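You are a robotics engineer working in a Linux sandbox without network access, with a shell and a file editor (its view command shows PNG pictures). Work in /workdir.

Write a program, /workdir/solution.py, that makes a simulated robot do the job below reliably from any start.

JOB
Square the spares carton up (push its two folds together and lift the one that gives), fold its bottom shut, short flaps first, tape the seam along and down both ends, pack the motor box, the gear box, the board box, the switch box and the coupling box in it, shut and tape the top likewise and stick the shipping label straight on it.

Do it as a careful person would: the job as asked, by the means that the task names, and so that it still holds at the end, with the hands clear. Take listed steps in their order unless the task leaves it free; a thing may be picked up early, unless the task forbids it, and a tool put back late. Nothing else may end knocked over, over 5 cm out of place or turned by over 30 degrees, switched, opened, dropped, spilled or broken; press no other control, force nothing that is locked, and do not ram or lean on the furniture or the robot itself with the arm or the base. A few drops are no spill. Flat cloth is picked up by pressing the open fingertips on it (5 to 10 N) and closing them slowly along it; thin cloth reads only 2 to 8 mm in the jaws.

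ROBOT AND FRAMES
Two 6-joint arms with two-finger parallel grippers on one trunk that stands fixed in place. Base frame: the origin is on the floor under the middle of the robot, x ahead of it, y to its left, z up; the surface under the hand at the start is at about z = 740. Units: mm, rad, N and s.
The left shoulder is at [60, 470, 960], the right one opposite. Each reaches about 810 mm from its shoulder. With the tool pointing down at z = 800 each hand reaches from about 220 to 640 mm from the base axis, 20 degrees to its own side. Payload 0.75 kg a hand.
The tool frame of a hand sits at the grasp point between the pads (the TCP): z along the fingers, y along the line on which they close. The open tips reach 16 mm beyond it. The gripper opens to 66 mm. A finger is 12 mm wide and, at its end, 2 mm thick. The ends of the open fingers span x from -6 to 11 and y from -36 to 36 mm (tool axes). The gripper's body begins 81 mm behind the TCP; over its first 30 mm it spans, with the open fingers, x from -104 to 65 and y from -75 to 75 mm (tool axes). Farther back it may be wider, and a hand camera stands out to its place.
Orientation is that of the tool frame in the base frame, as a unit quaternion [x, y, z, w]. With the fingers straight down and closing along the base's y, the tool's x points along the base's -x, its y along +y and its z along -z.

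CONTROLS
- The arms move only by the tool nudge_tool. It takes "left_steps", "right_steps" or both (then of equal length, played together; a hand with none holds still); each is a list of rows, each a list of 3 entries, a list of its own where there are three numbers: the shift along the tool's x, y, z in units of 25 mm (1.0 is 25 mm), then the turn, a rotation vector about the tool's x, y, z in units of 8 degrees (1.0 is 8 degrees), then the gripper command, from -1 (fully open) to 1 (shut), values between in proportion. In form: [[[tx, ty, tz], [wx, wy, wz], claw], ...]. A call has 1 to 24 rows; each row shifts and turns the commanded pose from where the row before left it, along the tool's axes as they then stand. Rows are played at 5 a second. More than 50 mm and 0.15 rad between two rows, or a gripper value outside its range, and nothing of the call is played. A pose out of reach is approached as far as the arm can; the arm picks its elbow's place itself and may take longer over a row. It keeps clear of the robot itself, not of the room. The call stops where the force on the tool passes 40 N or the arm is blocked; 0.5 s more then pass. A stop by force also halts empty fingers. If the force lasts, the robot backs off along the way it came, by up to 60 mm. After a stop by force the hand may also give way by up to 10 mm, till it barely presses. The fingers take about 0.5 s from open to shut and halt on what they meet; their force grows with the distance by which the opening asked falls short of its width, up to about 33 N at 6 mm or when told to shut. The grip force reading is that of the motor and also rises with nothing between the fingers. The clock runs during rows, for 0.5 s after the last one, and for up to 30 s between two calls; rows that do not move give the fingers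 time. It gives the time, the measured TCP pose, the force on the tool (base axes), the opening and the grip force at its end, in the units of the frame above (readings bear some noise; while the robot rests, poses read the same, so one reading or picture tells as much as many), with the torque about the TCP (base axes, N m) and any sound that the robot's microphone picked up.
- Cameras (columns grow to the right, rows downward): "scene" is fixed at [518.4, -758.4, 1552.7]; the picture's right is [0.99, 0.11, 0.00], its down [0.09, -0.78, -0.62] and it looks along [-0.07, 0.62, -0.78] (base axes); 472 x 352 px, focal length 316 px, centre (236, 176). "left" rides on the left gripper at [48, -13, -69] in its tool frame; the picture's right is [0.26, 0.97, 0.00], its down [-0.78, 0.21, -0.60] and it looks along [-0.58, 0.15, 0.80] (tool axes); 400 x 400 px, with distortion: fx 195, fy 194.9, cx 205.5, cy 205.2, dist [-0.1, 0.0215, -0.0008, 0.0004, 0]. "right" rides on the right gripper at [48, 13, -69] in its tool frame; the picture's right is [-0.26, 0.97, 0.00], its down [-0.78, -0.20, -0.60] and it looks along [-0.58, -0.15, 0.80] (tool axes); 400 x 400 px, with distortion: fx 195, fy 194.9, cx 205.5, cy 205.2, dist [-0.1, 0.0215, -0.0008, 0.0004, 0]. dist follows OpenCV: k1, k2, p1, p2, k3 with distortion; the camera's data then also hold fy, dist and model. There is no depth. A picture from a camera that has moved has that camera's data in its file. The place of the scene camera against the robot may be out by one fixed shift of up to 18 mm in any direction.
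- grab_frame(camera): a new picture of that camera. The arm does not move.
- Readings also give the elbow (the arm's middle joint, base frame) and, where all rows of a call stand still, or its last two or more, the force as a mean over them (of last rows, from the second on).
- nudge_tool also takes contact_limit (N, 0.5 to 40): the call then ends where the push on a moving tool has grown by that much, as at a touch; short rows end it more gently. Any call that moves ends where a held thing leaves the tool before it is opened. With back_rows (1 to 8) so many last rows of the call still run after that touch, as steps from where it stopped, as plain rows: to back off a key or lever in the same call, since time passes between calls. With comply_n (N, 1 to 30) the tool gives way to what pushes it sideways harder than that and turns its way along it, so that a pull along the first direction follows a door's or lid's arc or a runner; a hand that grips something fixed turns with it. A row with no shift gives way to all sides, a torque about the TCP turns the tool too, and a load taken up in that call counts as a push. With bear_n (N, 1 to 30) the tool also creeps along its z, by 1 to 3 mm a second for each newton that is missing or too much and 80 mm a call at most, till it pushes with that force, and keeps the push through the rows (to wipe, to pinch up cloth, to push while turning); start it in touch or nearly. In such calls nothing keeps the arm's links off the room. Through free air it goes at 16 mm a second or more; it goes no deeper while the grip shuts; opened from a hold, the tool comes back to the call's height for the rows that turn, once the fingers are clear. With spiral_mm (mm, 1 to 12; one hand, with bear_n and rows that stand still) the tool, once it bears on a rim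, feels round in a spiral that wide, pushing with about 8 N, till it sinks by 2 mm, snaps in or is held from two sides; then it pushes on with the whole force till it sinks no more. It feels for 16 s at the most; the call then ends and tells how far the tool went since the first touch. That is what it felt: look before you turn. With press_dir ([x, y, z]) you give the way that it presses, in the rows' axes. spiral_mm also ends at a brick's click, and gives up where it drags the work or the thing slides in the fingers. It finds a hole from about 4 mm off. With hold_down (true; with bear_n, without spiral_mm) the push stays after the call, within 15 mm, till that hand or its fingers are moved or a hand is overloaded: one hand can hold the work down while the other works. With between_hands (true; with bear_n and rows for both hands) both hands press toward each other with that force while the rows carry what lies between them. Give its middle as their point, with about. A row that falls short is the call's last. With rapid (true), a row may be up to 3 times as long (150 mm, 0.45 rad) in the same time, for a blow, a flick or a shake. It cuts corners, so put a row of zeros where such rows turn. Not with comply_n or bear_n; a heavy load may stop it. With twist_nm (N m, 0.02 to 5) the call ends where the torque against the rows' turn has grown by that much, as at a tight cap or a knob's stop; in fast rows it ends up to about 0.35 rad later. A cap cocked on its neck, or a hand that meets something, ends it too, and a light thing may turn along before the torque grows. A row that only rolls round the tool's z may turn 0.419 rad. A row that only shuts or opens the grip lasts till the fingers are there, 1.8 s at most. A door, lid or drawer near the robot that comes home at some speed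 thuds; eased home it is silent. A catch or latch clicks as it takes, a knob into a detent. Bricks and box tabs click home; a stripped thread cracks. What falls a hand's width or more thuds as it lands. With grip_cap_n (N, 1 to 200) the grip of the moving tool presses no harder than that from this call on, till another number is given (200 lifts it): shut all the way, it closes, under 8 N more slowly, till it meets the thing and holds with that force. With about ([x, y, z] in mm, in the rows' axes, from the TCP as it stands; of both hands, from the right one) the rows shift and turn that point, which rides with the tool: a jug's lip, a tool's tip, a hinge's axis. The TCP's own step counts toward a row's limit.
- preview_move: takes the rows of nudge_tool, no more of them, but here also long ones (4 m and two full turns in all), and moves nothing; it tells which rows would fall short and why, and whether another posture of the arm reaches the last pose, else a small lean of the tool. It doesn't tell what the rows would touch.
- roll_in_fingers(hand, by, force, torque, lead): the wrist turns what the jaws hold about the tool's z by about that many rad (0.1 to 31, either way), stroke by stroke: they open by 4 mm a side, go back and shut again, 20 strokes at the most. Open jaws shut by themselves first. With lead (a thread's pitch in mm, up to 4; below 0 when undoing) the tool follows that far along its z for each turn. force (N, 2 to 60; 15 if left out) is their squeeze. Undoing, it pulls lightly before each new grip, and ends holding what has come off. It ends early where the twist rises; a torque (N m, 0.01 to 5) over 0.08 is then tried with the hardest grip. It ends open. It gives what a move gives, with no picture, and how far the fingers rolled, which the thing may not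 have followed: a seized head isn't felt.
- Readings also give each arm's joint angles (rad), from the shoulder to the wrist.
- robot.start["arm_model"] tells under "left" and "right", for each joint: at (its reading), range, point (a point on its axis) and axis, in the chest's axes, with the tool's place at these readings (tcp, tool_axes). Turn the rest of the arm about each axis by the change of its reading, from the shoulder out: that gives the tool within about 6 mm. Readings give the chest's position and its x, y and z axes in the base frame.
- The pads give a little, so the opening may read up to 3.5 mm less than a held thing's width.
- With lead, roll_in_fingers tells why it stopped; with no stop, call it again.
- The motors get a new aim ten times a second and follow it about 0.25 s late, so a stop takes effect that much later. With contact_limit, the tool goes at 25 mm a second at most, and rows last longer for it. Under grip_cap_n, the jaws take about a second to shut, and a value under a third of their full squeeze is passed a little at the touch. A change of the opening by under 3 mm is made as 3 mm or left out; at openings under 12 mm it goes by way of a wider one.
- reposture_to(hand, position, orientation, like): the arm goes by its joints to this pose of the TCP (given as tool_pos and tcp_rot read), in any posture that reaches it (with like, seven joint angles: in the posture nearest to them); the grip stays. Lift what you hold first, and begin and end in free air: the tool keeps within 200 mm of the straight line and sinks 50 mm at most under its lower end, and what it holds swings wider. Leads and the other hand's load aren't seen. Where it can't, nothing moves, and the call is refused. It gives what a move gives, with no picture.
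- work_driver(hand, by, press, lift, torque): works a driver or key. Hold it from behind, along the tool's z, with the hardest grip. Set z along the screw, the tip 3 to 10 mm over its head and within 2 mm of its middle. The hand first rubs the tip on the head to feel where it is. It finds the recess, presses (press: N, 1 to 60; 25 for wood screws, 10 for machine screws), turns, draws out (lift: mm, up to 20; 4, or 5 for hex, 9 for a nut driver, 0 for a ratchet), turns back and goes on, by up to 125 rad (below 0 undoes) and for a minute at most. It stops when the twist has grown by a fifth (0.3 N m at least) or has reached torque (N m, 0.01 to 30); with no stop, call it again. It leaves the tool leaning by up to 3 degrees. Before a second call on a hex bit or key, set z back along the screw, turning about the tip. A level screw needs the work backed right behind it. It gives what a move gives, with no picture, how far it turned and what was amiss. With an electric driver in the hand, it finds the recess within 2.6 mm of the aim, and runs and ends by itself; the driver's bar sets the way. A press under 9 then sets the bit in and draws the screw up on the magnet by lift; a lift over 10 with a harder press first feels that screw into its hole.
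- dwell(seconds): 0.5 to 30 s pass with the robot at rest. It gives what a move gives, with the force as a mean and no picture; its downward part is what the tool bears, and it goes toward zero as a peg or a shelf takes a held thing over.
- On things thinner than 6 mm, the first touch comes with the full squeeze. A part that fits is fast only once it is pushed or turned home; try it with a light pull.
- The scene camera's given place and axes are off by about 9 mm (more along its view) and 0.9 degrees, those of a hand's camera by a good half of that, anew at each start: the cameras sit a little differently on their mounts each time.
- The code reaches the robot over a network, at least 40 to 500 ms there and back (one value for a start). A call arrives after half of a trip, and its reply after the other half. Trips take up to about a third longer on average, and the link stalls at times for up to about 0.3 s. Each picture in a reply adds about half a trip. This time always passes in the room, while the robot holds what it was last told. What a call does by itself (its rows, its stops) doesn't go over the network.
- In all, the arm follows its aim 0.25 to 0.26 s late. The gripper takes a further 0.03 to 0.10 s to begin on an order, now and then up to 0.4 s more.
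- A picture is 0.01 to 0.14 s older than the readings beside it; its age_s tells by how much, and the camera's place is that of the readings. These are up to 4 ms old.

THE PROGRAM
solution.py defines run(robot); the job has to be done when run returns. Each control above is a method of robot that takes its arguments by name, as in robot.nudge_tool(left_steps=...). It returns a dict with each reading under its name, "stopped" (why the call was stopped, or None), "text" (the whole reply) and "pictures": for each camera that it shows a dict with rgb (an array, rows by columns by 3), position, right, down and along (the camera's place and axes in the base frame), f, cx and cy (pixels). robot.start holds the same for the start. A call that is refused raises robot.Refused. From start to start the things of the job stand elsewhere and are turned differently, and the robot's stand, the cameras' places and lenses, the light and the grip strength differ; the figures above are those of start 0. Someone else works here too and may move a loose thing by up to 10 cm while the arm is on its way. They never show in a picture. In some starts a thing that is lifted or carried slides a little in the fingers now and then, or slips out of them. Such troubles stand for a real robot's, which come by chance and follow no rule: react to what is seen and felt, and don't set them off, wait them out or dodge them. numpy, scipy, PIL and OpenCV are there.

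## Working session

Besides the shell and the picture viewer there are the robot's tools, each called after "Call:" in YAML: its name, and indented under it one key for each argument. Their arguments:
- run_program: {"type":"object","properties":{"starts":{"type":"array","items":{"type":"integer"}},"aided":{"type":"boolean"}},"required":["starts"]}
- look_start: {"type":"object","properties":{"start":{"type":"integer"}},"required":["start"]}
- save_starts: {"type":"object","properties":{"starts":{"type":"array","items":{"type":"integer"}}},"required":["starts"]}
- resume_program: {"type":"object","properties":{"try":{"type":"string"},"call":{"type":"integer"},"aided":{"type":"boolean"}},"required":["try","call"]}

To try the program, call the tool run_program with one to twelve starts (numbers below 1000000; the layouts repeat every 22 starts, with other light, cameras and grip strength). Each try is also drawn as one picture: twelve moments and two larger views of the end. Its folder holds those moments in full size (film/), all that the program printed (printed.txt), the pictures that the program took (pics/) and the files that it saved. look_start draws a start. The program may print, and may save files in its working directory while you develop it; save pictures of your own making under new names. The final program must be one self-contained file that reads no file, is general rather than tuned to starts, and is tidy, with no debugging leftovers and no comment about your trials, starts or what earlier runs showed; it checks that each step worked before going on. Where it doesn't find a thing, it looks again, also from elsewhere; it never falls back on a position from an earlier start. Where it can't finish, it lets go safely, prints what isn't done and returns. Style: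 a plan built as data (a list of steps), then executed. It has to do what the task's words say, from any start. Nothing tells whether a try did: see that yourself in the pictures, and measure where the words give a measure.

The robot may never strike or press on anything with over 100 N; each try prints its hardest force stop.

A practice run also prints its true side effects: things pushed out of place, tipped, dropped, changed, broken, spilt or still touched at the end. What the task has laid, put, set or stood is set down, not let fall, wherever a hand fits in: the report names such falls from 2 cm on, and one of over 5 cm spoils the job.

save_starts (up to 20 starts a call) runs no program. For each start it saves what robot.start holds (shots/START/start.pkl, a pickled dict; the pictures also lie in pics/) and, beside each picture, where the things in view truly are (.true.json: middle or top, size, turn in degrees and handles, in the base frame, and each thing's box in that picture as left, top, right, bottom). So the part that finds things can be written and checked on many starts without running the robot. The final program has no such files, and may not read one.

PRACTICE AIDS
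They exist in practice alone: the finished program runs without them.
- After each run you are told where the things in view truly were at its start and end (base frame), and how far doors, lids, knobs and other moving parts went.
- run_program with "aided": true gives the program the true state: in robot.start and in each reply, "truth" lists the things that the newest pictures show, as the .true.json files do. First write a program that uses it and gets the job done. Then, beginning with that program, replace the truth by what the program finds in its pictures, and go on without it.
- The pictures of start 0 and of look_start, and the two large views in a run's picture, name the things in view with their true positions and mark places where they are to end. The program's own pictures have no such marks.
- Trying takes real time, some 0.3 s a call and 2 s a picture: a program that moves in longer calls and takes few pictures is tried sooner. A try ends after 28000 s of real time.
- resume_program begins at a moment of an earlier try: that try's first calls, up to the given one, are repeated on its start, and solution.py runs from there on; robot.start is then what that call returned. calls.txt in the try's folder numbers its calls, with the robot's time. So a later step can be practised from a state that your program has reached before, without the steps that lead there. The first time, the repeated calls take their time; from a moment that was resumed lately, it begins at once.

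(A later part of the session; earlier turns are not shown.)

```bash
cd /workdir && sed -n 515,650p runs/115_start72/log.txt | cut -c1-210
```

```text
MARK 586
    snap 587:  [491, -189, 792] y-60.0 t90; backB 90; backT -7; backW 92; frontB 90; frontT 90; leftB 90; leftT 90; leftW 88; rightT 90
== fold the top shut () call 587 t1006
#588 t1012 push_front_flap:2360 | l lag(-6,-1,-2) r1 g65.9 F(0,0,-13) est(3,-3,-13) rd24
#589 t1013 push_front_flap:2360 | l lag(-2,2,-2) r1 g57.3 F(0,0,-13) est(3,-6,-13) rd28
#591 t1017 push_front_flap:2362 | r lag(1,-2,-3) r0 g0.0 F(0,0,0) est(-1,0,2) rd5
#592 t1018 push_front_flap:2366 | l lag(-1,1,-1) r2 g57.0 F(-1,-1,-13) est(2,-6,-14) rd25 | r lag(1,-1,-3) r0 g0.0 F(0,0,0) est(-2,-2,2) rd6
#593 t1019 push_front_flap:2366 | l lag(-2,1,-3) r2 g56.6 F(-3,-2,-13) est(1,-7,-14) rd24 | r lag(1,-2,-4) r0 g0.0 F(2,1,-1) est(0,0,2) rd10
#594 t1020 push_front_flap:2366 | l lag(-2,0,-2) r2 g56.3 F(-5,-3,-13) est(-1,-9,-14) rd24 | r lag(0,-3,-5) r1 g0.0 F(2,1,-2) est(1,1,1) rd13
#595 t1022 push_front_flap:2366 | l lag(-2,0,-1) r2 g56.3 F(-5,-3,-13) est(-1,-10,-14) rd22 | r lag(0,-2,-6) r1 g0.0 F(2,1,-2) est(1,1,3) rd13
#596 t1023 push_front_flap:2366 | l lag(-2,0,-3) r2 g56.3 F(-4,-3,-13) est(0,-10,-14) rd22 | r lag(1,-1,-5) r0 g0.0 F(1,1,-3) est(-1,-1,0) rd10
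#597 t1024 push_front_flap:2366 | l lag(-2,0,-3) r2 g56.6 F(-3,-2,-13) est(1,-8,-14) rd21 | r lag(-1,4,-2) r1 g0.0 F(1,1,-3) est(0,-3,0) rd10
#598 t1026 push_front_flap:2366 | l lag(-2,0,-4) r2 g57.0 F(-1,-1,-13) est(3,-7,-13) rd23 | r lag(-1,5,-3) r1 g0.0 F(1,0,-4) est(-1,-4,1) rd9
#599 t1027 push_front_flap:2366 | l lag(-1,0,-3) r1 g57.0 F(-1,0,-13) est(2,-5,-13) rd19 | r lag(-2,6,1) r2 g0.0 F(0,0,-5) est(2,-2,-5) rd19
#600 t1028 push_front_flap:2366 | l lag(-1,0,-3) r1 g57.0 F(-1,0,-13) est(2,-5,-13) rd20 | r lag(-1,6,1) r2 g0.0 F(0,0,-11) est(-1,-3,-12) rd27
#601 t1033 push_front_flap:2373 | l lag(-4,1,-2) r1 g0.0 F(0,0,-13) est(4,-6,-14) rd32
#602 t1034 fold_front_flap:2390 | r lag(-1,6,1) r1 g0.0 F(0,0,-5) est(0,-3,-4) rd16
#603 t1036 fold_front_flap:2391 | l lag(0,1,-1) r1 g59.5 F(0,0,-15) est(4,-7,-16) rd28
#604 t1037 fold_front_flap:2392 | r lag(3,-2,-3) r0 g0.0 F(0,0,0) est(0,1,2) rd6
#605 t1038 fold_front_flap:2393 | r lag(4,-2,-4) r0 g0.0 F(0,0,0) est(-2,-1,2) rd6
  #606 see [ 418.3 -230.1  119.9   90. ] -> [ 416.6 -231.4  120.1   90. ] front [ 341.3 -275.   791.5] | truth  [491, -189, 792] y-60.0 t90; backB 90; backT 90; backW 92; frontB 90; frontT 90; leftB 90; leftT 9
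   cpu 0 site [ 418.6 -227.6  118.1]
MARK 606
    snap 607:  [491, -189, 792] y-60.0 t90; backB 90; backT 90; backW 92; frontB 90; frontT 90; leftB 90; leftT 90; leftW 88; rightT 90
== take the tape gun () call 607 t1038
#610 t1045 take_gun:2517 | r lag(3,-2,-1) r1 g54.1 F(0,0,0) est(0,-1,2) rd11
#611 t1046 settle:1263 take_gun:2518 | r lag(4,-4,0) r0 g53.8 F(0,0,0) est(1,-1,2) rd9
#612 t1047 settle:1263 take_gun:2518 | r lag(-1,1,-1) r0 g53.8 F(0,0,0) est(-1,0,4) rd10
#613 t1048 settle:1263 take_gun:2518 | r lag(-1,2,-1) r0 g53.8 F(0,0,0) est(-2,0,5) rd7
#614 t1049 grip:1251 take_gun:2519 | r lag(0,0,-1) r0 g21.8 F(0,0,0) est(-3,1,5) rd4
#615 t1052 take_gun:2523 | r lag(-2,3,-4) r1 g21.8 F(0,0,3) est(-1,0,8) rd14
#616 t1054 take_gun:2525 | r lag(1,4,-1) r1 g21.8 F(0,0,0) est(-3,0,2) rd14
   cpu 0 site [ 418.6 -227.6  118.1]
MARK 619
    snap 620:  [491, -189, 792] y-60.0 t90; backB 90; backT 90; backW 92; frontB 90; frontT 90; leftB 90; leftT 90; leftW 88; rightW 88
== tape the top (Stretch(approach=[(-170, 62, 70), (-160, -10, 84)], stations=[(-136, -46, 86), (-136, -4, 86)], normal=(-1, 0, 0), force=6.0, leeway=14, rips=2),) call 620 t1061
#621 t1064 lead:2550 | r lag(5,-3,-3) r1 g21.8 F(0,0,0) est(-3,0,4) rd1
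#623 t1065 lead:2550 | r lag(4,-3,-2) r1 g21.8 F(0,0,0) est(-2,0,5) rd1
#624 t1066 settle:1263 roll_tape:2558 | r lag(-2,2,-6) r1 g21.8 F(0,0,0) est(-2,-1,4) rd9
#625 t1067 settle:1263 roll_tape:2558 | r lag(-1,1,-3) r0 g21.8 F(0,0,0) est(-3,-1,6) rd9
#626 t1068 settle:1263 roll_tape:2558 | r lag(-1,0,-1) r0 g21.8 F(0,0,0) est(-3,-1,6) rd10
   >> heard: rip t 1069.5
#627 t1070 lead:2550 | r lag(-10,14,-1) r3 g23.0 F(-3,5,0) est(-4,2,5) rd14
   >> heard: snap, rip, snap, rip, rip t 1072.3
#628 t1072 lead:2550 | r lag(-12,14,-2) r3 g23.0 F(-3,5,0) est(-3,2,5) rd12
#629 t1074 lead:2550 | r lag(-1,-2,1) r0 g21.8 F(0,0,0) est(-1,0,3) rd12
   cpu 0 site [ 418.6 -227.6  118.1]
MARK 629
   RIPS 4 aside 0.0 grip [-48.1  -0.7 -12.5  47.8  -0.9]
    snap 630:  [491, -189, 792] y-60.0 t90; backB 90; backT 90; backW 92; frontB 90; frontT 90; leftB 90; leftT 90; leftW 88; rightT 90; rightW 88
== tape the top () call 630 t1074
#631 t1075 lead:2550 | r lag(0,0,-1) r0 g21.8 F(0,0,0) est(-4,-1,6) rd11
#633 t1076 lead:2550 | r lag(0,-1,-1) r0 g21.8 F(0,0,0) est(-4,-1,5) rd11
   >> heard: rip t 1077.8
#634 t1078 lead:2550 | r lag(0,-1,1) r0 g21.8 F(0,0,-6) est(-3,-1,-2) rd9
   >> heard: rip, rip t 1081.6
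#635 t1082 lead:2550 | r lag(2,-8,2) r1 g21.8 F(0,0,-6) est(-2,0,-3) rd5
#636 t1083 lead:2550 | r lag(-1,-3,-2) r0 g21.8 F(0,0,0) est(-3,-1,5) rd10
#637 t1084 tape_seam:2586 | l lag(-2,-1,-1) r1 g59.8 F(0,0,0) est(1,0,1) rd7
#638 t1088 tape_seam:2588 | l lag(1,1,0) r0 g0.0 F(0,0,0) est(1,-2,-1) rd4
#639 t1089 tape_seam:2589 | l lag(2,2,0) r0 g0.0 F(0,0,-7) est(1,-2,-9) rd19
#641 t1090 lead:2550 | r lag(1,-3,0) r0 g21.8 F(0,0,0) est(-3,-1,4) rd10
#642 t1091 settle:1263 roll_tape:2558 | r lag(-2,-2,-1) r0 g21.8 F(0,0,0) est(-3,-1,4) rd9
#643 t1092 settle:1263 roll_tape:2558 | r lag(0,-1,1) r0 g21.8 F(0,0,0) est(-2,0,3) rd12
#644 t1094 lead:2550 | r lag(1,0,1) r0 g21.8 F(0,0,-6) est(-3,-1,-2) rd10
   >> heard: rip, rip, rip t 1098.1
#645 t1098 lead:2550 | r lag(4,-4,1) r1 g21.8 F(0,0,-6) est(-4,0,-2) rd8
#646 t1099 lead:2550 | r lag(0,-1,-3) r1 g21.8 F(0,0,0) est(-3,-1,4) rd12
#648 t1100 lead:2550 | r lag(0,-2,-1) r0 g21.8 F(0,0,0) est(-3,-1,4) rd11
#649 t1101 settle:1263 roll_tape:2558 | r lag(-1,-1,-2) r0 g21.8 F(0,0,0) est(-3,-1,4) rd10
#650 t1102 settle:1263 roll_tape:2558 | r lag(1,1,0) r0 g21.8 F(0,0,0) est(-4,-1,5) rd6
#651 t1103 settle:1263 roll_tape:2558 | r lag(1,0,2) r0 g21.8 F(0,0,0) est(-3,-1,3) rd10
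#652 t1105 lead:2550 | r lag(-1,1,1) r0 g21.8 F(0,0,-6) est(-2,-1,-2) rd7
   >> heard: rip, rip, rip t 1109.2
#653 t1109 lead:2550 | r lag(3,-3,1) r1 g21.8 F(0,0,-6) est(-4,-1,-2) rd6
#654 t1110 lead:2550 | r lag(-1,0,1) r0 g21.8 F(0,0,0) est(-2,-1,2) rd10
#656 t1112 lead:2550 | r lag(0,-2,1) r1 g21.8 F(0,0,0) est(-2,-1,3) rd12
#657 t1112 settle:1263 roll_tape:2558 | r lag(1,-1,1) r0 g21.8 F(0,0,0) est(-2,0,3) rd4
#658 t1114 settle:1263 roll_tape:2558 | r lag(0,1,1) r0 g21.8 F(0,0,0) est(-2,-1,2) rd8
#659 t1114 settle:1263 roll_tape:2558 | r lag(0,0,-1) r0 g21.8 F(0,0,0) est(-3,-1,2) rd11
#660 t1116 lead:2550 | r lag(2,1,1) r0 g21.8 F(0,0,-6) est(-3,-1,-4) rd9
   >> heard: rip, rip t 1119.4
#661 t1119 lead:2550 | r lag(5,-2,1) r1 g21.8 F(0,0,-6) est(-3,-1,-5) rd9
#662 t1121 lead:2550 | r lag(-2,-1,-1) r0 g21.8 F(0,0,0) est(-2,-1,1) rd9
   cpu 1 site [ 418.6 -227.6  118.1]
MARK 662
   RIPS 11 aside 0.0 grip [-53.   -1.2 -10.3  44.4  -1.4]
    snap 663:  [492, -189, 792] y-61.0 t90; backB 90; backT 90; backW 92; frontB 90; frontT 90; leftB 90; leftT 90; leftW 88
== tape the top () call 663 t1121
#664 t1124 lead:2550 | r lag(-4,-1,0) r0 g21.8 F(0,0,0) est(0,-1,0) rd16
#666 t1126 lead:2550 | r lag(-4,-1,1) r0 g21.8 F(0,0,0) est(0,0,0) rd17
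#667 t1127 settle:1263 roll_tape:2558 | r lag(-1,0,0) r0 g21.8 F(0,0,0) est(0,-1,0) rd17
   >> heard: rip t 1128.2
#668 t1128 lead:2550 | r lag(0,-7,4) r2 g22.1 F(2,-4,0) est(2,-3,-1) rd22
#669 t1130 lead:2550 | r lag(0,-9,7) r3 g22.4 F(2,-4,0) est(2,-3,-2) rd7
#670 t1132 lead:2550 | r lag(-1,1,3) r1 g22.4 F(0,0,0) est(0,-1,-1) rd17
#672 t1133 lead:2550 | r lag(-4,0,-1) r0 g22.4 F(0,0,0) est(0,-1,0) rd21
#673 t1134 settle:1263 roll_tape:2558 | r lag(1,-1,1) r0 g22.4 F(0,0,0) est(0,-1,0) rd10
#674 t1135 settle:1263 roll_tape:2558 | r lag(1,2,2) r1 g22.4 F(0,0,0) est(0,0,0) rd17
#675 t1136 settle:1263 roll_tape:2558 | r lag(0,0,2) r0 g22.4 F(0,0,0) est(0,0,-1) rd18
   >> heard: rip t 1137.5
#676 t1138 lead:2550 | r lag(0,-5,4) r1 g23.0 F(2,-4,0) est(2,-3,-1) rd23
   >> heard: rip, snap, rip t 1139.7
#677 t1140 lead:2550 | r lag(0,-6,6) r2 g23.0 F(2,-4,0) est(2,-3,-1) rd10
#678 t1141 lead:2550 | r lag(-1,2,2) r0 g23.0 F(0,0,0) est(0,0,-1) rd11
   >> heard: snap t 1146.4
#679 t1146 cut_tape:2600 | r lag(4,1,2) r1 g23.0 F(0,0,0) est(-1,0,0) rd13
#680 t1148 cut_tape:2600 | r lag(5,2,2) r1 g23.0 F(0,0,0) est(-2,0,1) rd12
#681 t1149 cut_tape:2601 | l lag(0,4,-14) r1 g0.0 F(0,0,0) est(0,0,3) rd11
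   cpu 1 site [ 418.6 -227.6  118.1]
MARK 681
   RIPS 4 aside -9.0 grip [-50.2  -0.  -11.2  39.4   3.6]
    snap 682:  [489, -182, 811] y-61.0 t92; backB 90; backT 90; backW 92; frontB 90; frontT 90; leftB 90; leftT 90; leftW 88
== put the tape gun back () call 682 t1149
#687 t1163 lay_gun_down:2612 | r lag(6,4,1) r1 g21.8 F(0,0,0) est(-3,0,2) rd1
#688 t1164 settle:1263 lay_gun_down:2613 | r lag(1,4,-3) r0 g21.8 F(0,0,0) est(-3,0,1) rd12
#689 t1165 settle:1263 lay_gun_down:2613 | r lag(0,0,-3) r0 g21.8 F(0,0,0) est(-3,0,2) rd10
#690 t1166 settle:1263 lay_gun_down:2613 | r lag(0,-1,0) r0 g21.8 F(0,0,0) est(-4,0,2) rd15
#691 t1169 lay_gun_down:2614 | r lag(-4,-5,-4) r1 g21.8 F(0,0,-4) est(0,0,0) rd9
#692 t1170 lay_gun_down:2616 | r lag(-4,-4,-1) r1 g21.8 F(0,0,0) est(1,0,4) rd9
#693 t1171 grip:1251 lay_gun_down:2617 | r lag(-2,-4,-1) r0 g53.8 F(0,0,0) est(-1,0,4) rd3
#694 t1173 lay_gun_down:2619 | r lag(-1,-1,0) r0 g53.8 F(0,0,0) est(-3,0,3) rd7
   cpu 1 site [ 418.6 -227.6  118.1]
MARK 695
    snap 696:  [464, 478, 1049] y-30.0 t140; backB 90; backT 90; backW 92; frontB 90; frontT 90; leftB 90; leftT 90; leftW 88
== check the tape on the top () call 696 t1173
  #704 see FAILED guess [ 416.6 -231.4  120.1   90. ] | truth  [463, 478, 1049] y-30.0 t140; backB 90; backT 90; backW 92; frontB 90; frontT 90; leftB 90; leftT 90; leftW 88
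PRINT trouble in "check the tape on the top": the carton does not show where or as it should be
  #711 see FAILED guess [ 416.6 -231.4  120.1   90. ] | truth  [463, 478, 1049] y-31.0 t140; backB 90; backT 90; backW 92; frontB 90; frontT 90; leftB 90; leftT 90; leftW 88
PRINT trouble in "check the tape on the top": the carton does not show where or as it should be
  #718 see FAILED guess [ 416.6 -231.4  120.1   90. ] | truth  [463, 478, 1049] y-31.0 t140; backB 90; backT 90; backW 92; frontB 90; frontT 90; leftB 90; leftT 90; leftW 88
PRINT trouble in "check the tape on the top": the carton does not show where or as it should be
   cpu 6 site [ 418.6 -227.6  118.1]
MARK 719
   RIPS 0 aside -9.0 grip [-53.4   1.4  -9.   36.5   6.8]
    snap 720:  [462, 478, 1049] y-31.0 t140; backB 90; backT 90; backW 92; frontB 90; frontT 90; leftB 90; leftT 90; leftW 88
```

```bash
cd /workdir && cat dev/hook.py | head -120; sed -n 1,155p src/b_things.py
```

```text
# ---- development hook: logs to log.txt
import sys as _sys,pickle as _pickle,traceback as _tb,time as _time,json as _json,builtins as _bi
_LOG=[];_N=[0];_B=[None];SNAP=set();START=-1;_TRUTH={};_RD={};_CMD={'left':[],'right':[]};_MOVES=[]
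np.set_printoptions(precision=1,suppress=True,linewidth=200)
def log(*a): _LOG.append(' '.join(str(x) for x in a))
def print(*a): log('PRINT',*a);_bi.print(*[str(x)[:150] for x in a])
def _where():
    f=_sys._getframe(2);out=[]
    while f:
        n=f.f_code.co_name
        if n in('perform','run'): break
        if n not in('call','play','together','move','shift','_call','_look','<listcomp>','_see','inner','_tog'): out.append(f'{n}:{f.f_lineno}')
        f=f.f_back
    return out
def _short(n): return n.replace('spares carton','').replace(' bottom flap','B').replace(' top flap','T').replace(' wall','W').strip()
def _truth(reply,what='spares'):
    T=reply.get('truth') or []
    _TRUTH.update({t['name']:t for t in T});out=[]
    for t in sorted(T,key=lambda t:t['name']):
        if what in t['name'] and 'inside' not in t['name']:
            if 'now' in t:
                if abs(t['now'])>1.5: out.append(f"{_short(t['name'])} {t['now']:.0f}")
            else: out.append(f"{_short(t['name'])} {[round(c) for c in t.get('centre',t.get('top',[]))]} y{t.get('yaw')} t{t.get('tilt')}")
    return '; '.join(out)
class _Proxy:
    def __init__(s,r): s.r=r;s.start=r.start;s.Refused=r.Refused
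    def __getattr__(s,n):
        def inner(**k):
            x=getattr(s.r,n)(**k);_N[0]+=1;s.last=x
            _RD[_N[0]]={**{a:b for a,b in x.items() if a not in('pictures','arm_model')},'pictures':{c:{**p,'rgb':cv2.imencode('.png',p['rgb'])[1]} for c,p in (x.get('pictures') or {}).items()}}
            for l in x['text'].split('\n'):
                if 'heard' in l: log('   >>',l[:150],'t',x['time'])
            return x
        return inner
def _i(v): return '('+','.join(f'{x:.0f}'.replace('-0','0') for x in v)+')'
def _est(s,h):
    a=s.arms[h];p,ax=a.pose;J=np.column_stack([joint_torques(h,a.aim,[(p+ax@a.contact,e,6)]) for e in np.eye(3)]);W=1/vec(.3,.8,1.5,.2,.2,.1)
    return a.force+np.linalg.lstsq(J*W[:,None],STIFFNESS*(a.aim-a.bias-s.posture(h))*W,rcond=None)[0]
_order0=Arm.order
def _order(s,q,o): c=_order0(s,q,o);_CMD[s.hand].append(c.copy());return c
Arm.order=_order
_call0=Rig.call
def _call(s,control,hands,**k):
    w=_where();rec={h:dict(n=_N[0]+1,hand=h,control=control,where=w[:3],cmds=_CMD[h][:],before=joints(s.reading,h),offset=s.calibration.offset[h],**copy.deepcopy({a:b for a,b in s.arms[h].__dict__.items() if a not in('held','hand')})) for h in hands}
    for h in hands: _CMD[h].clear()
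    try: _call0(s,control,hands,**k)
    except Failed as e:
        log(f'#{_N[0]} STOP {w[:3]} {str(e)[:80]}',*[vec(*s.reading[h+'_contact_force']) for h in hands]);raise
    for h in hands: _MOVES.append(dict(rec[h],after=joints(s.reading,h),felt=s.reading[h+'_contact_force']))
    if not w[0].startswith(('travel','reposture')):
        log(f"#{_N[0]} t{s.reading['time']:.0f} {' '.join(w[:2] if w[0][:4] in('grip','sett','pinc') else w[:1])}",*[f"| {h[0]} lag{_i(s.lag(h))} r{np.degrees(norm(spin_of(s.pose(h)[1].T@s.arms[h].pose[1]))):.0f} g{s.gap(h):.1f} F{_i(s.arms[h].force)} est{_i(_est(s,h))} rd{norm(s.reading[h+'_contact_force']):.0f}" for h in hands])
        if any(x.split(':')[0] in SNAP for x in w): snap(s)
Rig.call=_call
SPLIT={};CAM={}
_tog0=Rig.together
def _tog(s,paths,*a,**k):
    n=next((SPLIT[x.split(':')[0]] for x in _where() if x.split(':')[0] in SPLIT),0);L=len(next(iter(paths.values())))
    if not n: return _tog0(s,paths,*a,**k)
    for i in range(0,L,n):
        _tog0(s,{h:list(w)[i:i+n] for h,w in paths.items()},*a,**k);snap(s)
        for h in paths:
            if h in CAM: s.robot.grab_frame(camera=CAM[h])
Rig.together=_tog
def snap(s,what='spares',camera='scene'):
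    x=s.robot.grab_frame(camera=camera);log(f'    snap {_N[0]}:',_truth(x,what))
_look0=Rig.look
def _look(s,camera,*a):
    v=_look0(s,camera,*a);_truth(s.robot.last);return v
Rig.look=_look
_see0=Bench.see_carton
def _see(s,make,guess,spread,*a,**k):
    try: v=_see0(s,make,guess,spread,*a,**k)
    except Failed: log(f'  #{_N[0]} see FAILED guess',vec(*guess),'| truth',_truth(s.robot.last));raise
    c=s.carton;m,o=c.wall('front')[:2];log(f'  #{_N[0]} see',vec(*guess),'->',v,'front',m+o*2,'| truth',_truth(s.robot.last));return v
Bench.see_carton=_see
_perform0=perform
def perform(bench,step):
    _B[0]=bench;t=_time.process_time();log(f"== {step.purpose} {step.arguments} call {_N[0]} t{bench.reading['time']:.0f}")
    ok=_perform0(bench,step);log(f'   cpu {_time.process_time()-t:.0f} site',bench.site)
    mark(bench);return ok
def mark(bench):
    log('MARK',_N[0]);state={k:v for k,v in bench.__dict__.items() if k not in('robot','reading','arms','calibration','carton')}
    state.update(arms={h:a.__dict__ for h,a in bench.arms.items()},calibration=bench.calibration.__dict__,carton=bench.carton and bench.carton.__dict__,truth=dict(_TRUTH))
    _pickle.dump(state,open(f'state{_N[0]:04d}.pkl','wb'))
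_run0=run
def experiment(start): pass
def run(robot):
    global START
    p=vec(*robot.start['pictures']['scene']['position']) if 'scene' in (robot.start.get('pictures') or {}) else vec(0,0,0)
    START=next((int(s) for s,q in STARTS.items() if norm(p-q)<.01),-1);log('START',START);experiment(START)
    try:
        if RESUME:
            import base64,zlib
            _N[0],state=RESUME[0],_pickle.loads(zlib.decompress(base64.b64decode(RESUME[1])));init0=Bench.__init__
            def init(b,r):
                Rig0=Calibration.__init__;Calibration.__init__=lambda *a:None;init0(b,r);Calibration.__init__=Rig0;state.pop('truth',None)
                b.calibration.__dict__.update(state.pop('calibration'))
                for h,a in state.pop('arms').items(): b.arms[h].__dict__.update(a)
                c=state.pop('carton');b.carton=c and Carton(**c);b.__dict__.update(state);log('resumed; lags',[b.lag(h) for h in HANDS])
            Bench.__init__=init
        _run0(_Proxy(robot))
    except Exception: log(_tb.format_exc());_bi.print(_tb.format_exc()[-600:])
    finally:
        open('log.txt','w').write('\n'.join(_LOG)+'\n');_pickle.dump(_RD,open('readings.pkl','wb'));_pickle.dump(_MOVES,open('moves.pkl','wb'))


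# ------------------------------------------------------------------ things

BOXES = {'motor box': ('blue', (92, 48, 46)), 'gear box': ('yellow', (62, 50, 32)),
         'board box': ('green', (75, 50, 22)), 'switch box': ('red', (56, 40, 26)),
         'coupling box': ('white', (56, 38, 30))}
LENGTH, WIDTH, BOARD, FLAP = 240.0, 170.0, 4.0, 86.0
LONG_CREASE, SHORT_CREASE = 50.5, 46.5
SIDES = ('left', 'right', 'front', 'back')
FEEDER_SIZE, LABEL_SIZE, LABEL_AHEAD = (118, 120, 75), (114, 76), 25.0


@dataclass
class Carton:
    """The carton as a tube with a flap at either end of each wall.

    Its axes run toward the left (short) wall, toward the front (long) wall and along the tube,
    toward the upper flaps. The flaps' angles are in the order of SIDES; 90 is shut.
    """
    centre: np.ndarray
    axes: np.ndarray
    opening: float = 90.0
    upper: tuple = (0, 0, 0, 0)
    lower: tuple = (0, 0, 0, 0)

    @classmethod
    def lying(cls, x, y, yaw, opening):
        """Lying on the long wall whose middle is at (x, y); yaw points to its left."""
        left = heading(yaw)
        rise = UP * sin(opening) - left * cos(opening)
        centre = vec(x, y, TABLE + BOARD) + rise * WIDTH / 2
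        return cls(centre, np.column_stack([left, -UP, cross(UP, left)]), opening)

    @classmethod
    def standing(cls, x, y, yaw, opening=90.0, upper=(0, 0, 0, 0), shut_below=False):
        height = LONG_CREASE + (1 if shut_below else FLAP + 1)
        return cls(vec(x, y, TABLE + height), yawed(yaw), opening, tuple(upper),
                   (90 * shut_below,) * 4)

    @property
    def yaw(self):
        return bearing(self.axes[:, 0])

    @property
    def shut_below(self):
        return any(self.lower)

    def wall(self, side):
        """Middle of a wall's inner face, its outward normal, direction, length and half height."""
        left, front, _ = self.axes.T
        across = front * sin(self.opening) + left * cos(self.opening)
        if side in ('left', 'right'):
            sign = 1 if side == 'left' else -1
            outward = sign * (left * sin(self.opening) - front * cos(self.opening))
            return self.centre + sign * left * LENGTH / 2, outward, across, WIDTH, SHORT_CREASE
        sign = 1 if side == 'front' else -1
        return self.centre + sign * across * WIDTH / 2, sign * front, left, LENGTH, LONG_CREASE

    def blocks(self):
        """The four walls, then the upper and the lower flaps."""
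        walls, flaps, axis = [], {1: [], -1: []}, self.axes[:, 2]
        for side, upper, lower in zip(SIDES, self.upper, self.lower):
            middle, outward, along, length, half = self.wall(side)
            walls.append([middle + outward * BOARD / 2, along * length / 2, axis * half,
                          outward * BOARD / 2])
            for end, angle in ((1, upper), (-1, lower)):
                radial = end * axis * cos(angle) - outward * sin(angle)
                face = outward * cos(angle) + end * axis * sin(angle)
                crease = middle + outward * BOARD / 2 + end * axis * (half - sin(angle))
                flaps[end].append([crease + radial * FLAP / 2, along * (length / 2 - 3),
                                   radial * FLAP / 2, face * BOARD / 2])
        return np.array(walls + flaps[1] + flaps[-1])

    def opened(self, opening):
        """The same tube with another opening and its back wall where it is."""
        other = replace(self, opening=opening)
        return replace(other, centre=self.centre + self.wall('back')[0] - other.wall('back')[0])

    def folded(self, **angles):
        return replace(self, upper=tuple(angles.get(s, a) for s, a in zip(SIDES, self.upper)))

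    def at(self, left, front, above):
        """A point given along the carton's axes, from the middle of its shut upper face."""
        return self.centre + self.axes @ vec(left, front, above + LONG_CREASE + 1)

    def flap(self, side, angle, along, radius):
        """A point inside an upper flap, with the flap's radial, normal and crease directions."""
        middle, outward, crease, _, half = self.wall(side)
        axis = self.axes[:, 2]
        radial = axis * cos(angle) - outward * sin(angle)
        point = middle + outward * BOARD / 2 + axis * half + crease * along + radial * radius
        return point, radial, outward * cos(angle) + axis * sin(angle), crease

    def pinch(self, side, angle, along, lean, gap=SHUT, radius=70):
        """Waypoint that holds a flap by its faces; the hand leans along the crease."""
        point, radial, _, crease = self.flap(side, angle, along, radius)
        return point, axes_zx(-radial * cos(lean) - crease * sin(lean), crease), gap

    def press(self, side, angle, along, radius, axes, gap=SHUT, across=0.0):
        """Waypoint with a fingertip that holds a flap at a fold angle against its spring."""
        point, radial, normal, _ = self.flap(side, angle, along, radius)
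        spring = self.wall(side)[3] * (0.65 + 0.006 * angle) / radius * (angle >= 0)
        return pushing(touching(point + normal * BOARD / 2, normal, axes, gap, across),
                       -spring * (normal + 0.4 * cos(angle) * radial))

    def stroke(self, side, angle, along, lean, tilt, gap, radius=56, finger=1):
        """Waypoint with the hand as in a pinch at angle tilt and one fingertip on the flap.

        finger is 1 for the one that such a pinch has outside the flap, -1 for the other.
        """
        axes = self.pinch(side, tilt, along, lean)[1]
        outer = np.sign(axes[:, 1] @ self.flap(side, tilt, along, radius)[2])
        return self.press(side, angle, along, radius, axes, gap, finger * outer * gap / 2)


def box_block(size, x, y, yaw, floor=TABLE):
    return block(vec(x, y, floor + size[2] / 2), yawed(yaw), size)


def label_block(x, y, yaw):
    """The label on its feeder; yaw points from the free end to the feeder's back."""
    return box_block(LABEL_SIZE + (0.4,), x, y, yaw, TABLE + FEEDER_SIZE[2])


def feeder_block(x, y, yaw):
    return box_block(FEEDER_SIZE, *(vec(x, y, 0) + heading(yaw) * LABEL_AHEAD)[:2], yaw)


# The tape gun's frame: x from the handle to the roller, z along the roll's axle.
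GUN_HEIGHT = 29.0
ROLL, ROLLER = vec(38, 7.5, 0), vec(141.5, -50.5, 0)
HANDLE = block(vec(-89, -17, 0), np.eye(3), (128, 22, 32))
ROUNDED_HANDLE = np.array([HANDLE[0] + vec(64, 4 + 7 * cos(a), 9 + 7 * sin(a)) * signs
                           for a in (0, 45, 90) for signs in itertools.product((-1, 1), repeat=3)])
HUB = np.array([ROLL + heading(a) * 37 + UP * 26 for a in range(0, 360, 15)])
GUN_BALLS = np.array(
    [(*ROLLER[:2], z, 12) for z in (-14, 0, 14)]
    + [(*(ROLL + heading(a) * 40)[:2], z, 15) for a in range(0, 360, 30) for z in (-12, 12)]
    + [(x, -17, 0, 16) for x in np.linspace(-140, -30, 7)]
    + [(x, y, z, 10) for x, y in ((128, -22), (110, -35), (110, -10)) for z in (-18, 18)], float)


def gun_lying(x, y, yaw):
    return vec(x, y, TABLE + GUN_HEIGHT), yawed(yaw)


def gun_red_parts(pose):
    return [pose[0] + part @ pose[1].T for part in (ROUNDED_HANDLE, HUB)]


def gun_blocks(pose):
    parts = (HANDLE, block(ROLL, np.eye(3), (110, 110, 58)),
             block(vec(122, -32, 0), np.eye(3), (64, 62, 58)))
    return [np.vstack([pose[0] + pose[1] @ part[0], part[1:] @ pose[1].T]) for part in parts]
```

```bash
cd /workdir && cat src/f_arms.py src/g_bench.py
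```

```text
# ------------------------------------------------------------------ motion

ROWS, ROW_SHIFT, ROW_TURN = 24, 49.5, 0.149
STIFFNESS = vec(76, 160, 220, 45, 42, 12)
GRAVITY = vec(0, 0, -9.81)
STRAIGHT_WRIST = 0.25
TRAVEL_ROOM = 22.0
FIRM_PUSH = 9.5
TABLE_TOP = block(vec(700, -200, TABLE - 50), np.eye(3), (1000, 2200, 100))
NOTHING = np.zeros((0, 4))
UPRIGHT, EITHER_WRIST = (False,), (False, True)


def joint_path(hand, route):
    """Postures along a route of postures, at most one row apart."""
    path = [route[0]]
    for a, b in zip(route, route[1:]):
        position, axes = forward(hand, np.linspace(a, b, 13))
        shift = np.linalg.norm(np.diff(position, axis=0), axis=1).max()
        twist = np.linalg.norm(np.diff(axes, axis=0), axis=(1, 2)).max() / np.sqrt(2)
        count = int(np.ceil(max(12 * shift / 46, 12 * twist / 0.14, np.abs(b - a).max() / 0.2)))
        path += list(np.linspace(a, b, count + 1)[1:])


class Arm:
    """One arm's aim, what it holds, and the commands that get it there despite sag and friction."""

    def __init__(self, hand, aim):
        self.hand, self.aim, self.gap = hand, aim, OPEN
        self.sense, self.bias, self.friction = np.zeros((3, 6))
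        self.command, self.command_known = forward(hand, aim), False
        self.force = np.zeros(3)
        self.hold(NOTHING)

    def hold(self, balls, mass=0.0, middle=np.zeros(3), contact=vec(0, 0, TIP)):
        """Say what the hand holds, and with which point it pushes; all in the tool frame."""
        self.held, self.mass, self.middle, self.contact = balls, mass, middle, contact

    @property
    def pose(self):
        return forward(self.hand, self.aim)

    @property
    def waypoint(self):
        return self.pose + (self.gap, self.force)

    @property
    def flipped(self):
        return self.aim[4] < 0

    def balls(self, postures, gap):
        return arm_balls(self.hand, postures, np.vstack([self.held, hand_balls(self.hand, gap)]))

    def order(self, q, offset):
        """Take q as the aim; gives the joint angles to command for it."""
        self.sense = np.clip(self.sense + (q - self.aim) / 0.004, -1, 1)
        self.aim = q
        position, axes, elbow, wrist, _ = links(self.hand, q)
        own = joint_torques(self.hand, q, [
            (0.3 * SHOULDER[self.hand] + 0.7 * elbow, 0.8 * GRAVITY, 2),
            ((elbow + wrist) / 2, 0.75 * GRAVITY, 3), (wrist + axes[:, 2] * 75, 0.85 * GRAVITY, 6)])
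        load = joint_torques(self.hand, q, [(position + axes @ self.middle, self.mass * GRAVITY, 6),
                                            (position + axes @ self.contact, -self.force, 6)])
        sag = own * vec(0, 0.0028, 0.0027, 0.017, 0.004, 0) + load / STIFFNESS
        self.friction = vec(0.0047, 0.0032 + 0.0012 * abs(own[1]), 0.008, 0.002, 0.0016, 0.005)
        command = q - offset - sag - self.bias + self.friction * self.sense
        command[2] = max(command[2], CRANK + 0.2)
        return command

    def halt(self, q, offset, force=np.zeros(3)):
        """Take up the command that a stop leaves behind: to rest in posture q, with this push."""
        self.aim, self.force = q, force
        self.sense, self.bias = np.zeros((2, 6))
        self.command, self.command_known = forward(self.hand, self.order(q, offset)), False

    def row(self, q, gap, force, offset):
        """The row of nudge_tool that leads toward a posture, an opening and a push."""
        self.force = force
        shift, axes = compose(invert(self.command), forward(self.hand, self.order(q, offset)))
        shift, twist = (np.round(step * limit / max(limit, norm(step)), 6)
                        for step, limit in ((shift, ROW_SHIFT), (spin_of(axes), ROW_TURN)))
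        self.command, self.gap = compose(self.command, (shift, spin(twist))), gap
        return [(shift / 25).tolist(), (twist / np.radians(8)).tolist(), float(1 - 2 * gap / OPEN)]


class Rig:
    """The robot in true coordinates.

    A waypoint is (position, axes, opening of the fingers), and may have a force to push with.
    """

    def __init__(self, robot):
        self.robot, self.reading = robot, robot.start
        self.calibration = Calibration(robot.start)
        self.arms = {hand: Arm(hand, joints(robot.start, hand)) for hand in HANDS}
        self.things = {'table': [TABLE_TOP], 'platform': [PLATFORM]}
        self.random = np.random.default_rng(1)
        self.heard = ''

    def posture(self, hand):
        return joints(self.reading, hand) + self.calibration.offset[hand]

    def pose(self, hand):
        return forward(hand, self.posture(hand))

    def gap(self, hand):
        return self.reading[f'{hand}_finger_gap']

    def lag(self, hand):
        """How far the point with which the tool pushes is from where it should be."""
        arm, (position, axes) = self.arms[hand], self.pose(hand)
        return position - arm.pose[0] + (axes - arm.pose[1]) @ arm.contact

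    def look(self, camera, shrink=1):
        self.reading = {**self.reading, **self.robot.grab_frame(camera=camera)}
        view = self.calibration.place(View(self.reading, camera, shrink))
        for hand, arm in self.arms.items():
            view.hide_balls(arm.balls(self.posture(hand), SHUT)[:len(arm.held)], 10)
        return view

    def call(self, control, hands, **arguments):
        """Use a control that moves.

        A stop slackens both arms, but for what springy card still presses back with.
        The idle arm takes up its work again.
        """
        try:
            self.reading = getattr(self.robot, control)(**arguments)
        except self.robot.Refused as refusal:
            for hand in hands:
                self.arms[hand].halt(self.posture(hand), self.calibration.offset[hand])
            raise Failed(f'refused: {refusal}') from refusal
        self.heard += self.reading.get('heard') or ''
        stop, text = self.reading['stopped'], self.reading['text']
        if stop:
            for hand, arm in self.arms.items():
                state = arm.aim, arm.gap, arm.force, self.calibration.offset[hand]
                arm.halt(self.posture(hand), state[-1], arm.force * 0.2 * (hand in hands))
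                if hand not in hands:
                    self.robot.nudge_tool(**{f'{hand}_steps': [arm.row(*state), arm.row(*state)]})
            raise (Slipped if 'left the tool' in stop else Failed)(stop)
        shortfalls = re.findall(r'short by ([\d.]+) mm and ([\d.]+) rad', text) or [(np.inf, 0)]
        if 'out of reach' in text and (np.array(shortfalls, float) > (8, 0.08)).any():
            raise Failed('a pose was out of reach')

    def play(self, stages, **options):
        """Run each hand through its list of (posture, opening, force), one row for each.

        Card that leaves open fingers stops a call like a lost load, and the joints' friction can
        make a firm push of an empty hand read as too hard; such calls are carried on.
        """
        first, patience = 0, 2
        while first < min(map(len, stages.values())):
            rows = {f'{hand}_steps': [self.arms[hand].row(*state, self.calibration.offset[hand])
                                      for state in stage[first:first + ROWS]]
                    for hand, stage in stages.items()}
            try:
                self.call('nudge_tool', stages, **rows, **options)
                first += ROWS
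            except Slipped as stop:
                row = re.search(r'row (\d+)', str(stop))
                first += int(row[1]) - 1 if row else 0
                if any(len(self.arms[hand].held) or stage[first][1] == SHUT
                       for hand, stage in stages.items()):
                    raise
            except Failed as stop:
                row = re.search(r'row (\d+) \((\w+) hand\): the force', str(stop))
                if not (row and patience and row[2] in stages) or len(self.arms[row[2]].held):
                    raise
                stages = {hand: stage[first + int(row[1]) - 1:] for hand, stage in stages.items()}
                if norm(stages[row[2]][0][2]) < FIRM_PUSH:
                    raise
                stages = {hand: [(*stage[0][:2], stage[0][2] * share) for share in (0.4, 0.6, 0.8)] + stage
                          for hand, stage in stages.items()}
                first, patience = 0, patience - 1

    def reposture(self, hand, q):
        arm = self.arms[hand]
        command = arm.order(q, self.calibration.offset[hand])
        arm.command, arm.command_known = forward(hand, command), True
        self.call('reposture_to', [hand], hand=hand, position=arm.command[0].tolist(),
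                  orientation=Rotation.from_matrix(arm.command[1]).as_quat().tolist(),
                  like=np.insert(command * MIRROR[hand], 2, 0).tolist())

    def together(self, paths, stride=36.0, swing=0.12, **options):
        """Straight moves through each hand's waypoints, at most stride mm and swing rad a row."""
        if not all(map(len, paths.values())):
            return
        paths = {hand: [self.arms[hand].waypoint] + list(points) for hand, points in paths.items()}
        counts = np.max([[max(step_count(a, b, stride, swing),
                              int(2.4 * norm(force_of(b) - force_of(a)) / stride))
                          for a, b in zip(points, points[1:])] for points in paths.values()], axis=0)
        stages = {hand: [] for hand in paths}
        for hand, points in paths.items():
            flipped = self.arms[hand].flipped
            if follow(hand, points, flipped, self.calibration.offset[hand])[1] < -6:
                raise Failed(f'the {hand} arm cannot follow its way')
            for a, b, count in zip(points, points[1:], counts):
                gaps = np.linspace(a[2] if min(a[2], b[2]) >= 12 else b[2], b[2], count + 1)
                forces = np.linspace(force_of(a), force_of(b), count + 1)
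                postures = [inverse(hand, pose, flipped)[0] for pose in blend(a, b, count)]
                stages[hand] += zip(postures, gaps[1:], forces[1:])
        self.play(stages, **options)

    def move(self, hand, points, stride=36.0, swing=0.12, **options):
        self.together({hand: points}, stride, swing, **options)

    def shift(self, hand, shift, stride=36.0):
        self.move(hand, [shifted(self.arms[hand].waypoint[:3], shift)], stride)

    def grip(self, hand, gap, **options):
        arm = self.arms[hand]
        self.play({hand: [(arm.aim, gap, arm.force)] * 2}, **options)

    def settle(self, hand):
        """In free air, take out the arm's error; what friction cannot account for is its bias."""
        arm = self.arms[hand]
        for _ in range(3):
            if norm(self.lag(hand)) < 1.5:
                return
            error = self.posture(hand) - arm.aim
            strain = error - arm.friction * arm.sense
            arm.bias = arm.bias + strain - np.clip(strain, -arm.friction, arm.friction)
            arm.sense = -np.sign(error)
            self.play({hand: [(arm.aim, arm.gap, arm.force)] * 2})

    def room(self, hand, postures, gap, touched=(), without=()):
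        """The arm's clearance in each posture; fingers and load may be touching some things."""
        arm, other = self.arms[hand], self.arms[OTHER[hand]]
        balls = arm.balls(postures, gap)
        room = np.full(balls.shape[:-1], 200.0)
        if 'arm' not in without:
            room = room_to_balls(balls, other.balls(other.aim, other.gap))
        tool = np.s_[..., :-len(FOREARM_BALLS) - len(UPPER_ARM_BALLS)]
        room[tool] = np.minimum(room, room_to_balls(balls, np.array([[*SHOULDER[hand], 110]])))[tool]
        for first, names in ((0, set(self.things) - set(touched)),
                             (len(arm.held) + FINGER_BALLS, set(self.things) & set(touched))):
            blocks = [part for name in names - set(without) for part in self.things[name]]
            if blocks:
                room[..., first:] = np.minimum(room[..., first:],
                                               room_to_blocks(balls[..., first:, :], blocks))
        return room.min(-1)

    def path_through(self, hand, points, flips):
        """Postures through the waypoints with the handier of the wrist's two ways, and the slack."""
        aim, offset = self.arms[hand].aim, self.calibration.offset[hand]
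        return max((follow(hand, points, flipped, offset) for flipped in flips),
                   key=lambda way: min(way[1], 20) - np.abs(way[0][0] - aim).sum() / 2)

    def ease(self, hand, points, touched=(), without=('arm',), flips=EITHER_WRIST):
        """The margin, in mm, by which an arm can follow waypoints clear of everything."""
        path, slack = self.path_through(hand, points, flips)
        if slack < 0:
            return slack
        gap = max(point[2] for point in points)
        return min(slack, self.room(hand, path, gap, touched, without).min())

    def route(self, hand, goal, gap):
        """Postures of a free way: the straight one, ever higher ones, then ones that swerve."""
        ends = np.array([self.arms[hand].aim, goal])
        room_at_ends = self.room(hand, ends, gap)
        lift, inset = vec(0, -1, 0, 0, 0, 0), vec(1, 1, 3, 1, 1, 1) / 10
        lifts = sorted(itertools.product((0, 0.12, 0.25, 0.45), repeat=2), key=sum)
        least, best_vias, best_path = np.inf, None, None
        for attempt in range(400):
            if attempt < len(lifts):
                vias = np.linspace(*(ends + np.outer(lifts[attempt], lift)), 3)
            else:
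                swerve = self.random.normal(size=(3, 6)) * vec(3, 2, 3, 5, 4, 5) * [[1], [3], [1]]
                vias = np.clip(best_vias + swerve * self.random.uniform(0.05, 0.5) / 10,
                               LOWEST + inset, HIGHEST - inset)
            path = joint_path(hand, [ends[0], *vias, goal])
            away = np.abs(path[:, None] - ends).max(2)
            need = np.minimum(TRAVEL_ROOM, (room_at_ends - 2 + 40 * away).min(1))
            lack = (need - self.room(hand, path, gap)).max() + 100 * (path < LOWEST).any()
            if lack <= 0:
                return path
            if lack + len(path) / 10 < least:
                least, best_vias, best_path = lack + len(path) / 10, vias, path
        if least - len(best_path) / 10 > TRAVEL_ROOM / 2:
            raise Failed(f'no free way for the {hand} arm')
        return best_path

    def travel(self, hand, goal, gap):
        """Go to a posture by a free way; rows cannot straighten the wrist, so repostures do that."""
        arm = self.arms[hand]
        path, stage = self.route(hand, goal, gap), []
        arm.bias, arm.force = np.zeros(6), np.zeros(3)
        if not arm.command_known:
            self.reposture(hand, arm.aim)
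        bent = np.abs(path[:, 4]) > STRAIGHT_WRIST
        bent[[0, -1]] = True
        for i in np.flatnonzero(bent)[1:]:
            if arm.command_known and bent[i - 1] and path[i - 1, 4] * path[i, 4] > 0:
                stage.append((path[i], gap, arm.force))
                continue
            self.play({hand: stage})
            stage = []
            try:
                self.reposture(hand, path[i])
            except Failed as trouble:
                if i == len(path) - 1 or not str(trouble).startswith('refused'):
                    raise
        self.play({hand: stage + [(goal, gap, arm.force)]})

    def enter(self, hand, points, flips=EITHER_WRIST):
        """Go to the first of the waypoints, in a posture from which the others can be followed."""
        path, slack = self.path_through(hand, points, flips)
        if slack < -5:
            raise Failed(f'out of the {hand} arm\'s reach')
        self.travel(hand, path[0], points[0][2])


# --------------------------------------------------------------- the bench

UNSEEN = [block(vec(600, -200, TABLE + 40), np.eye(3), (800, 2200, 80)),
          block(vec(880, -400, TABLE + 140), np.eye(3), (400, 900, 280))]


def looking(hand, eye, target, roll=0.0):
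    """Waypoint with the hand's camera at eye and the target seen clear of the fingers."""
    axes = axes_zx(target - eye, SHOULDER[hand] - eye - UP * 300) @ turn(2, roll)
    axes = axes @ turn(1, 0.44) @ turn(0, -CAMERA[hand][1] / 83)
    return eye - axes @ CAMERA[hand], axes, OPEN


def shade(balls, eye, points):
    """The share of the points that the balls hide from an eye."""
    rays, offsets = points - eye, balls[:, :3] - eye
    along = offsets @ (rays / np.linalg.norm(rays, axis=1, keepdims=True)).T
    return ((offsets ** 2).sum(1)[:, None] - along ** 2 < (balls[:, 3:] + 12) ** 2).any(0).mean()


def nearer_hand(point):
    return min(HANDS, key=lambda hand: norm(point[:2] - SHOULDER[hand][:2]))


class Bench(Rig):
    """The robot together with what it has seen of the things on the table."""

    def __init__(self, robot):
        super().__init__(robot)
        self.things['unseen'] = UNSEEN
        self.carton = self.gun = self.gun_home = self.gun_grip = self.label = self.site = None
        self.depth = self.clear = None
        self.stacks, self.gun_aside, self.gauges = [0.0, 0.0], 0.0, vec(22, 18, 26)

    def put_carton(self, carton):
        self.carton, self.things['carton'] = carton, list(carton.blocks())

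    def put_gun(self, place):
        self.gun, self.things['gun'] = place, gun_blocks(gun_lying(*place))

    def put_label(self, place):
        self.label, self.things['feeder'] = place, [feeder_block(*place), label_block(*place)]

    def loose(self, without=()):
        """The blocks of what stands on the table."""
        return [part for name, blocks in self.things.items() for part in blocks
                if name not in ('table', 'platform', 'unseen', *without)]

    def ground(self):
        """The names of what is so flat that fingertips may come down on it."""
        return ['table', 'carton'] if self.carton.opening < 9 else ['table']

    def rest(self, hand):
        """Move an arm aside, to where it hides little of the carton from the scene camera."""
        arm, side = self.arms[hand], np.sign(SHOULDER[hand][1])
        points = (corners(self.things['carton']).reshape(-1, 3) if self.carton
                  else np.insert(GRID[30:90:10, 120:240:10].reshape(-1, 2), 2, TABLE, axis=1))
        postures = [vec(side * waist, -0.45, 1.9, 0, 1.2, 0) for waist in (-0.1, 0.25, 0.6, 0.95)]
        eye = self.calibration.scene[0]
        goal = min(postures, key=lambda q: shade(arm.balls(q, OPEN), eye, points) + side * q[0] / 30)
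        if np.abs(goal - arm.aim).max() > 0.15:
            self.travel(hand, goal, OPEN)

    def make_way(self, hand, points):
        """Send the other arm aside if it is near where this one is to go."""
        path = self.path_through(hand, points, EITHER_WRIST)[0]
        if self.room(hand, path, OPEN, without=self.things).min() < 70:
            self.rest(OTHER[hand])

    def peek(self, target, height=300.0, hand=None, toward=None, least_back=80):
        """A hand camera's view of a point from above."""
        hand = hand or nearer_hand(target)
        toward = unit((SHOULDER[hand] - target) * (1, 1, 0)) if toward is None else toward
        for back, higher in itertools.product(range(least_back, 600, 60), (0, 60)):
            point = looking(hand, target + UP * (height + higher) + toward * back, target)
            if self.ease(hand, [point], flips=UPRIGHT) > 15:
                self.make_way(hand, [point])
                self.enter(hand, [point], UPRIGHT)
                return self.look(hand)
        raise Failed('no place to look from')

    def sight_of(self, view, name, colour):
        """The evidence for a thing in a view, with all other known things hidden."""
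        others = self.loose([name])
        if others:
            view.hide_pieces(list(corners(others)), 2)
        return Sight.of(view, colour)

    def see_carton(self, make, guess, spread, free_hands=HANDS, views=()):
        """Find the carton as make(values); where the view is poor, look again and from elsewhere."""
        guess, spread = vec(*guess), vec(*spread)
        centre, views = make(guess).centre, list(views)
        for attempt, widening in enumerate((1, 2, 3, 6)):
            if attempt == 1:
                for hand in free_hands:
                    self.rest(hand)
                views += [self.look(hand, 2) for hand in HANDS if hand not in free_hands
                          and not len(self.arms[hand].held)
                          and norm(self.pose(hand)[0] - centre) < 330]
            if attempt == 2:
                views += [self.peek(centre, 260, hand) for hand in free_hands[-1:]]
            sights = [self.sight_of(view, 'carton', 'brown')
                      for view in views + [self.look('scene')]]
            wider = spread * np.where(np.arange(len(spread)) < 3, widening, 1)
            match = locate(lambda v: corners(make(v).blocks()), guess, wider, sights)
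            doubt = np.diag(np.linalg.inv(match.information + np.diag(wider ** -2))) ** 0.5
            last_word = attempt >= 1 + bool(free_hands)
            if match.good(0.7 - 0.05 * min(attempt, 2), 45) and doubt[:3].max() < 1.2 + 3 * last_word:
                self.put_carton(make(match.values))
                return match.values
        raise Failed('the carton does not show where or as it should be')

    def see_box(self, name, views, reach, sizes):
        """Look for a box in the views, within reach of where it was; True if it is found."""
        allowed = (self.depth > 0) & ~cells_near(self.loose([name]), 3)
        if self.gun is not None:
            allowed &= ~cells_near(gun_blocks(gun_lying(*self.gun)), 30)
        if name in self.things:
            allowed &= cells_near(self.things[name], reach)
        others = [part for other in {'feeder', *BOXES} - {name} for part in self.things.get(other, [])]
        if others:
            views = [view.without(others) for view in views]
        found = find_box(name, views, allowed, sizes)
        if found is not None:
            self.things[name] = [found]
        return found is not None
```

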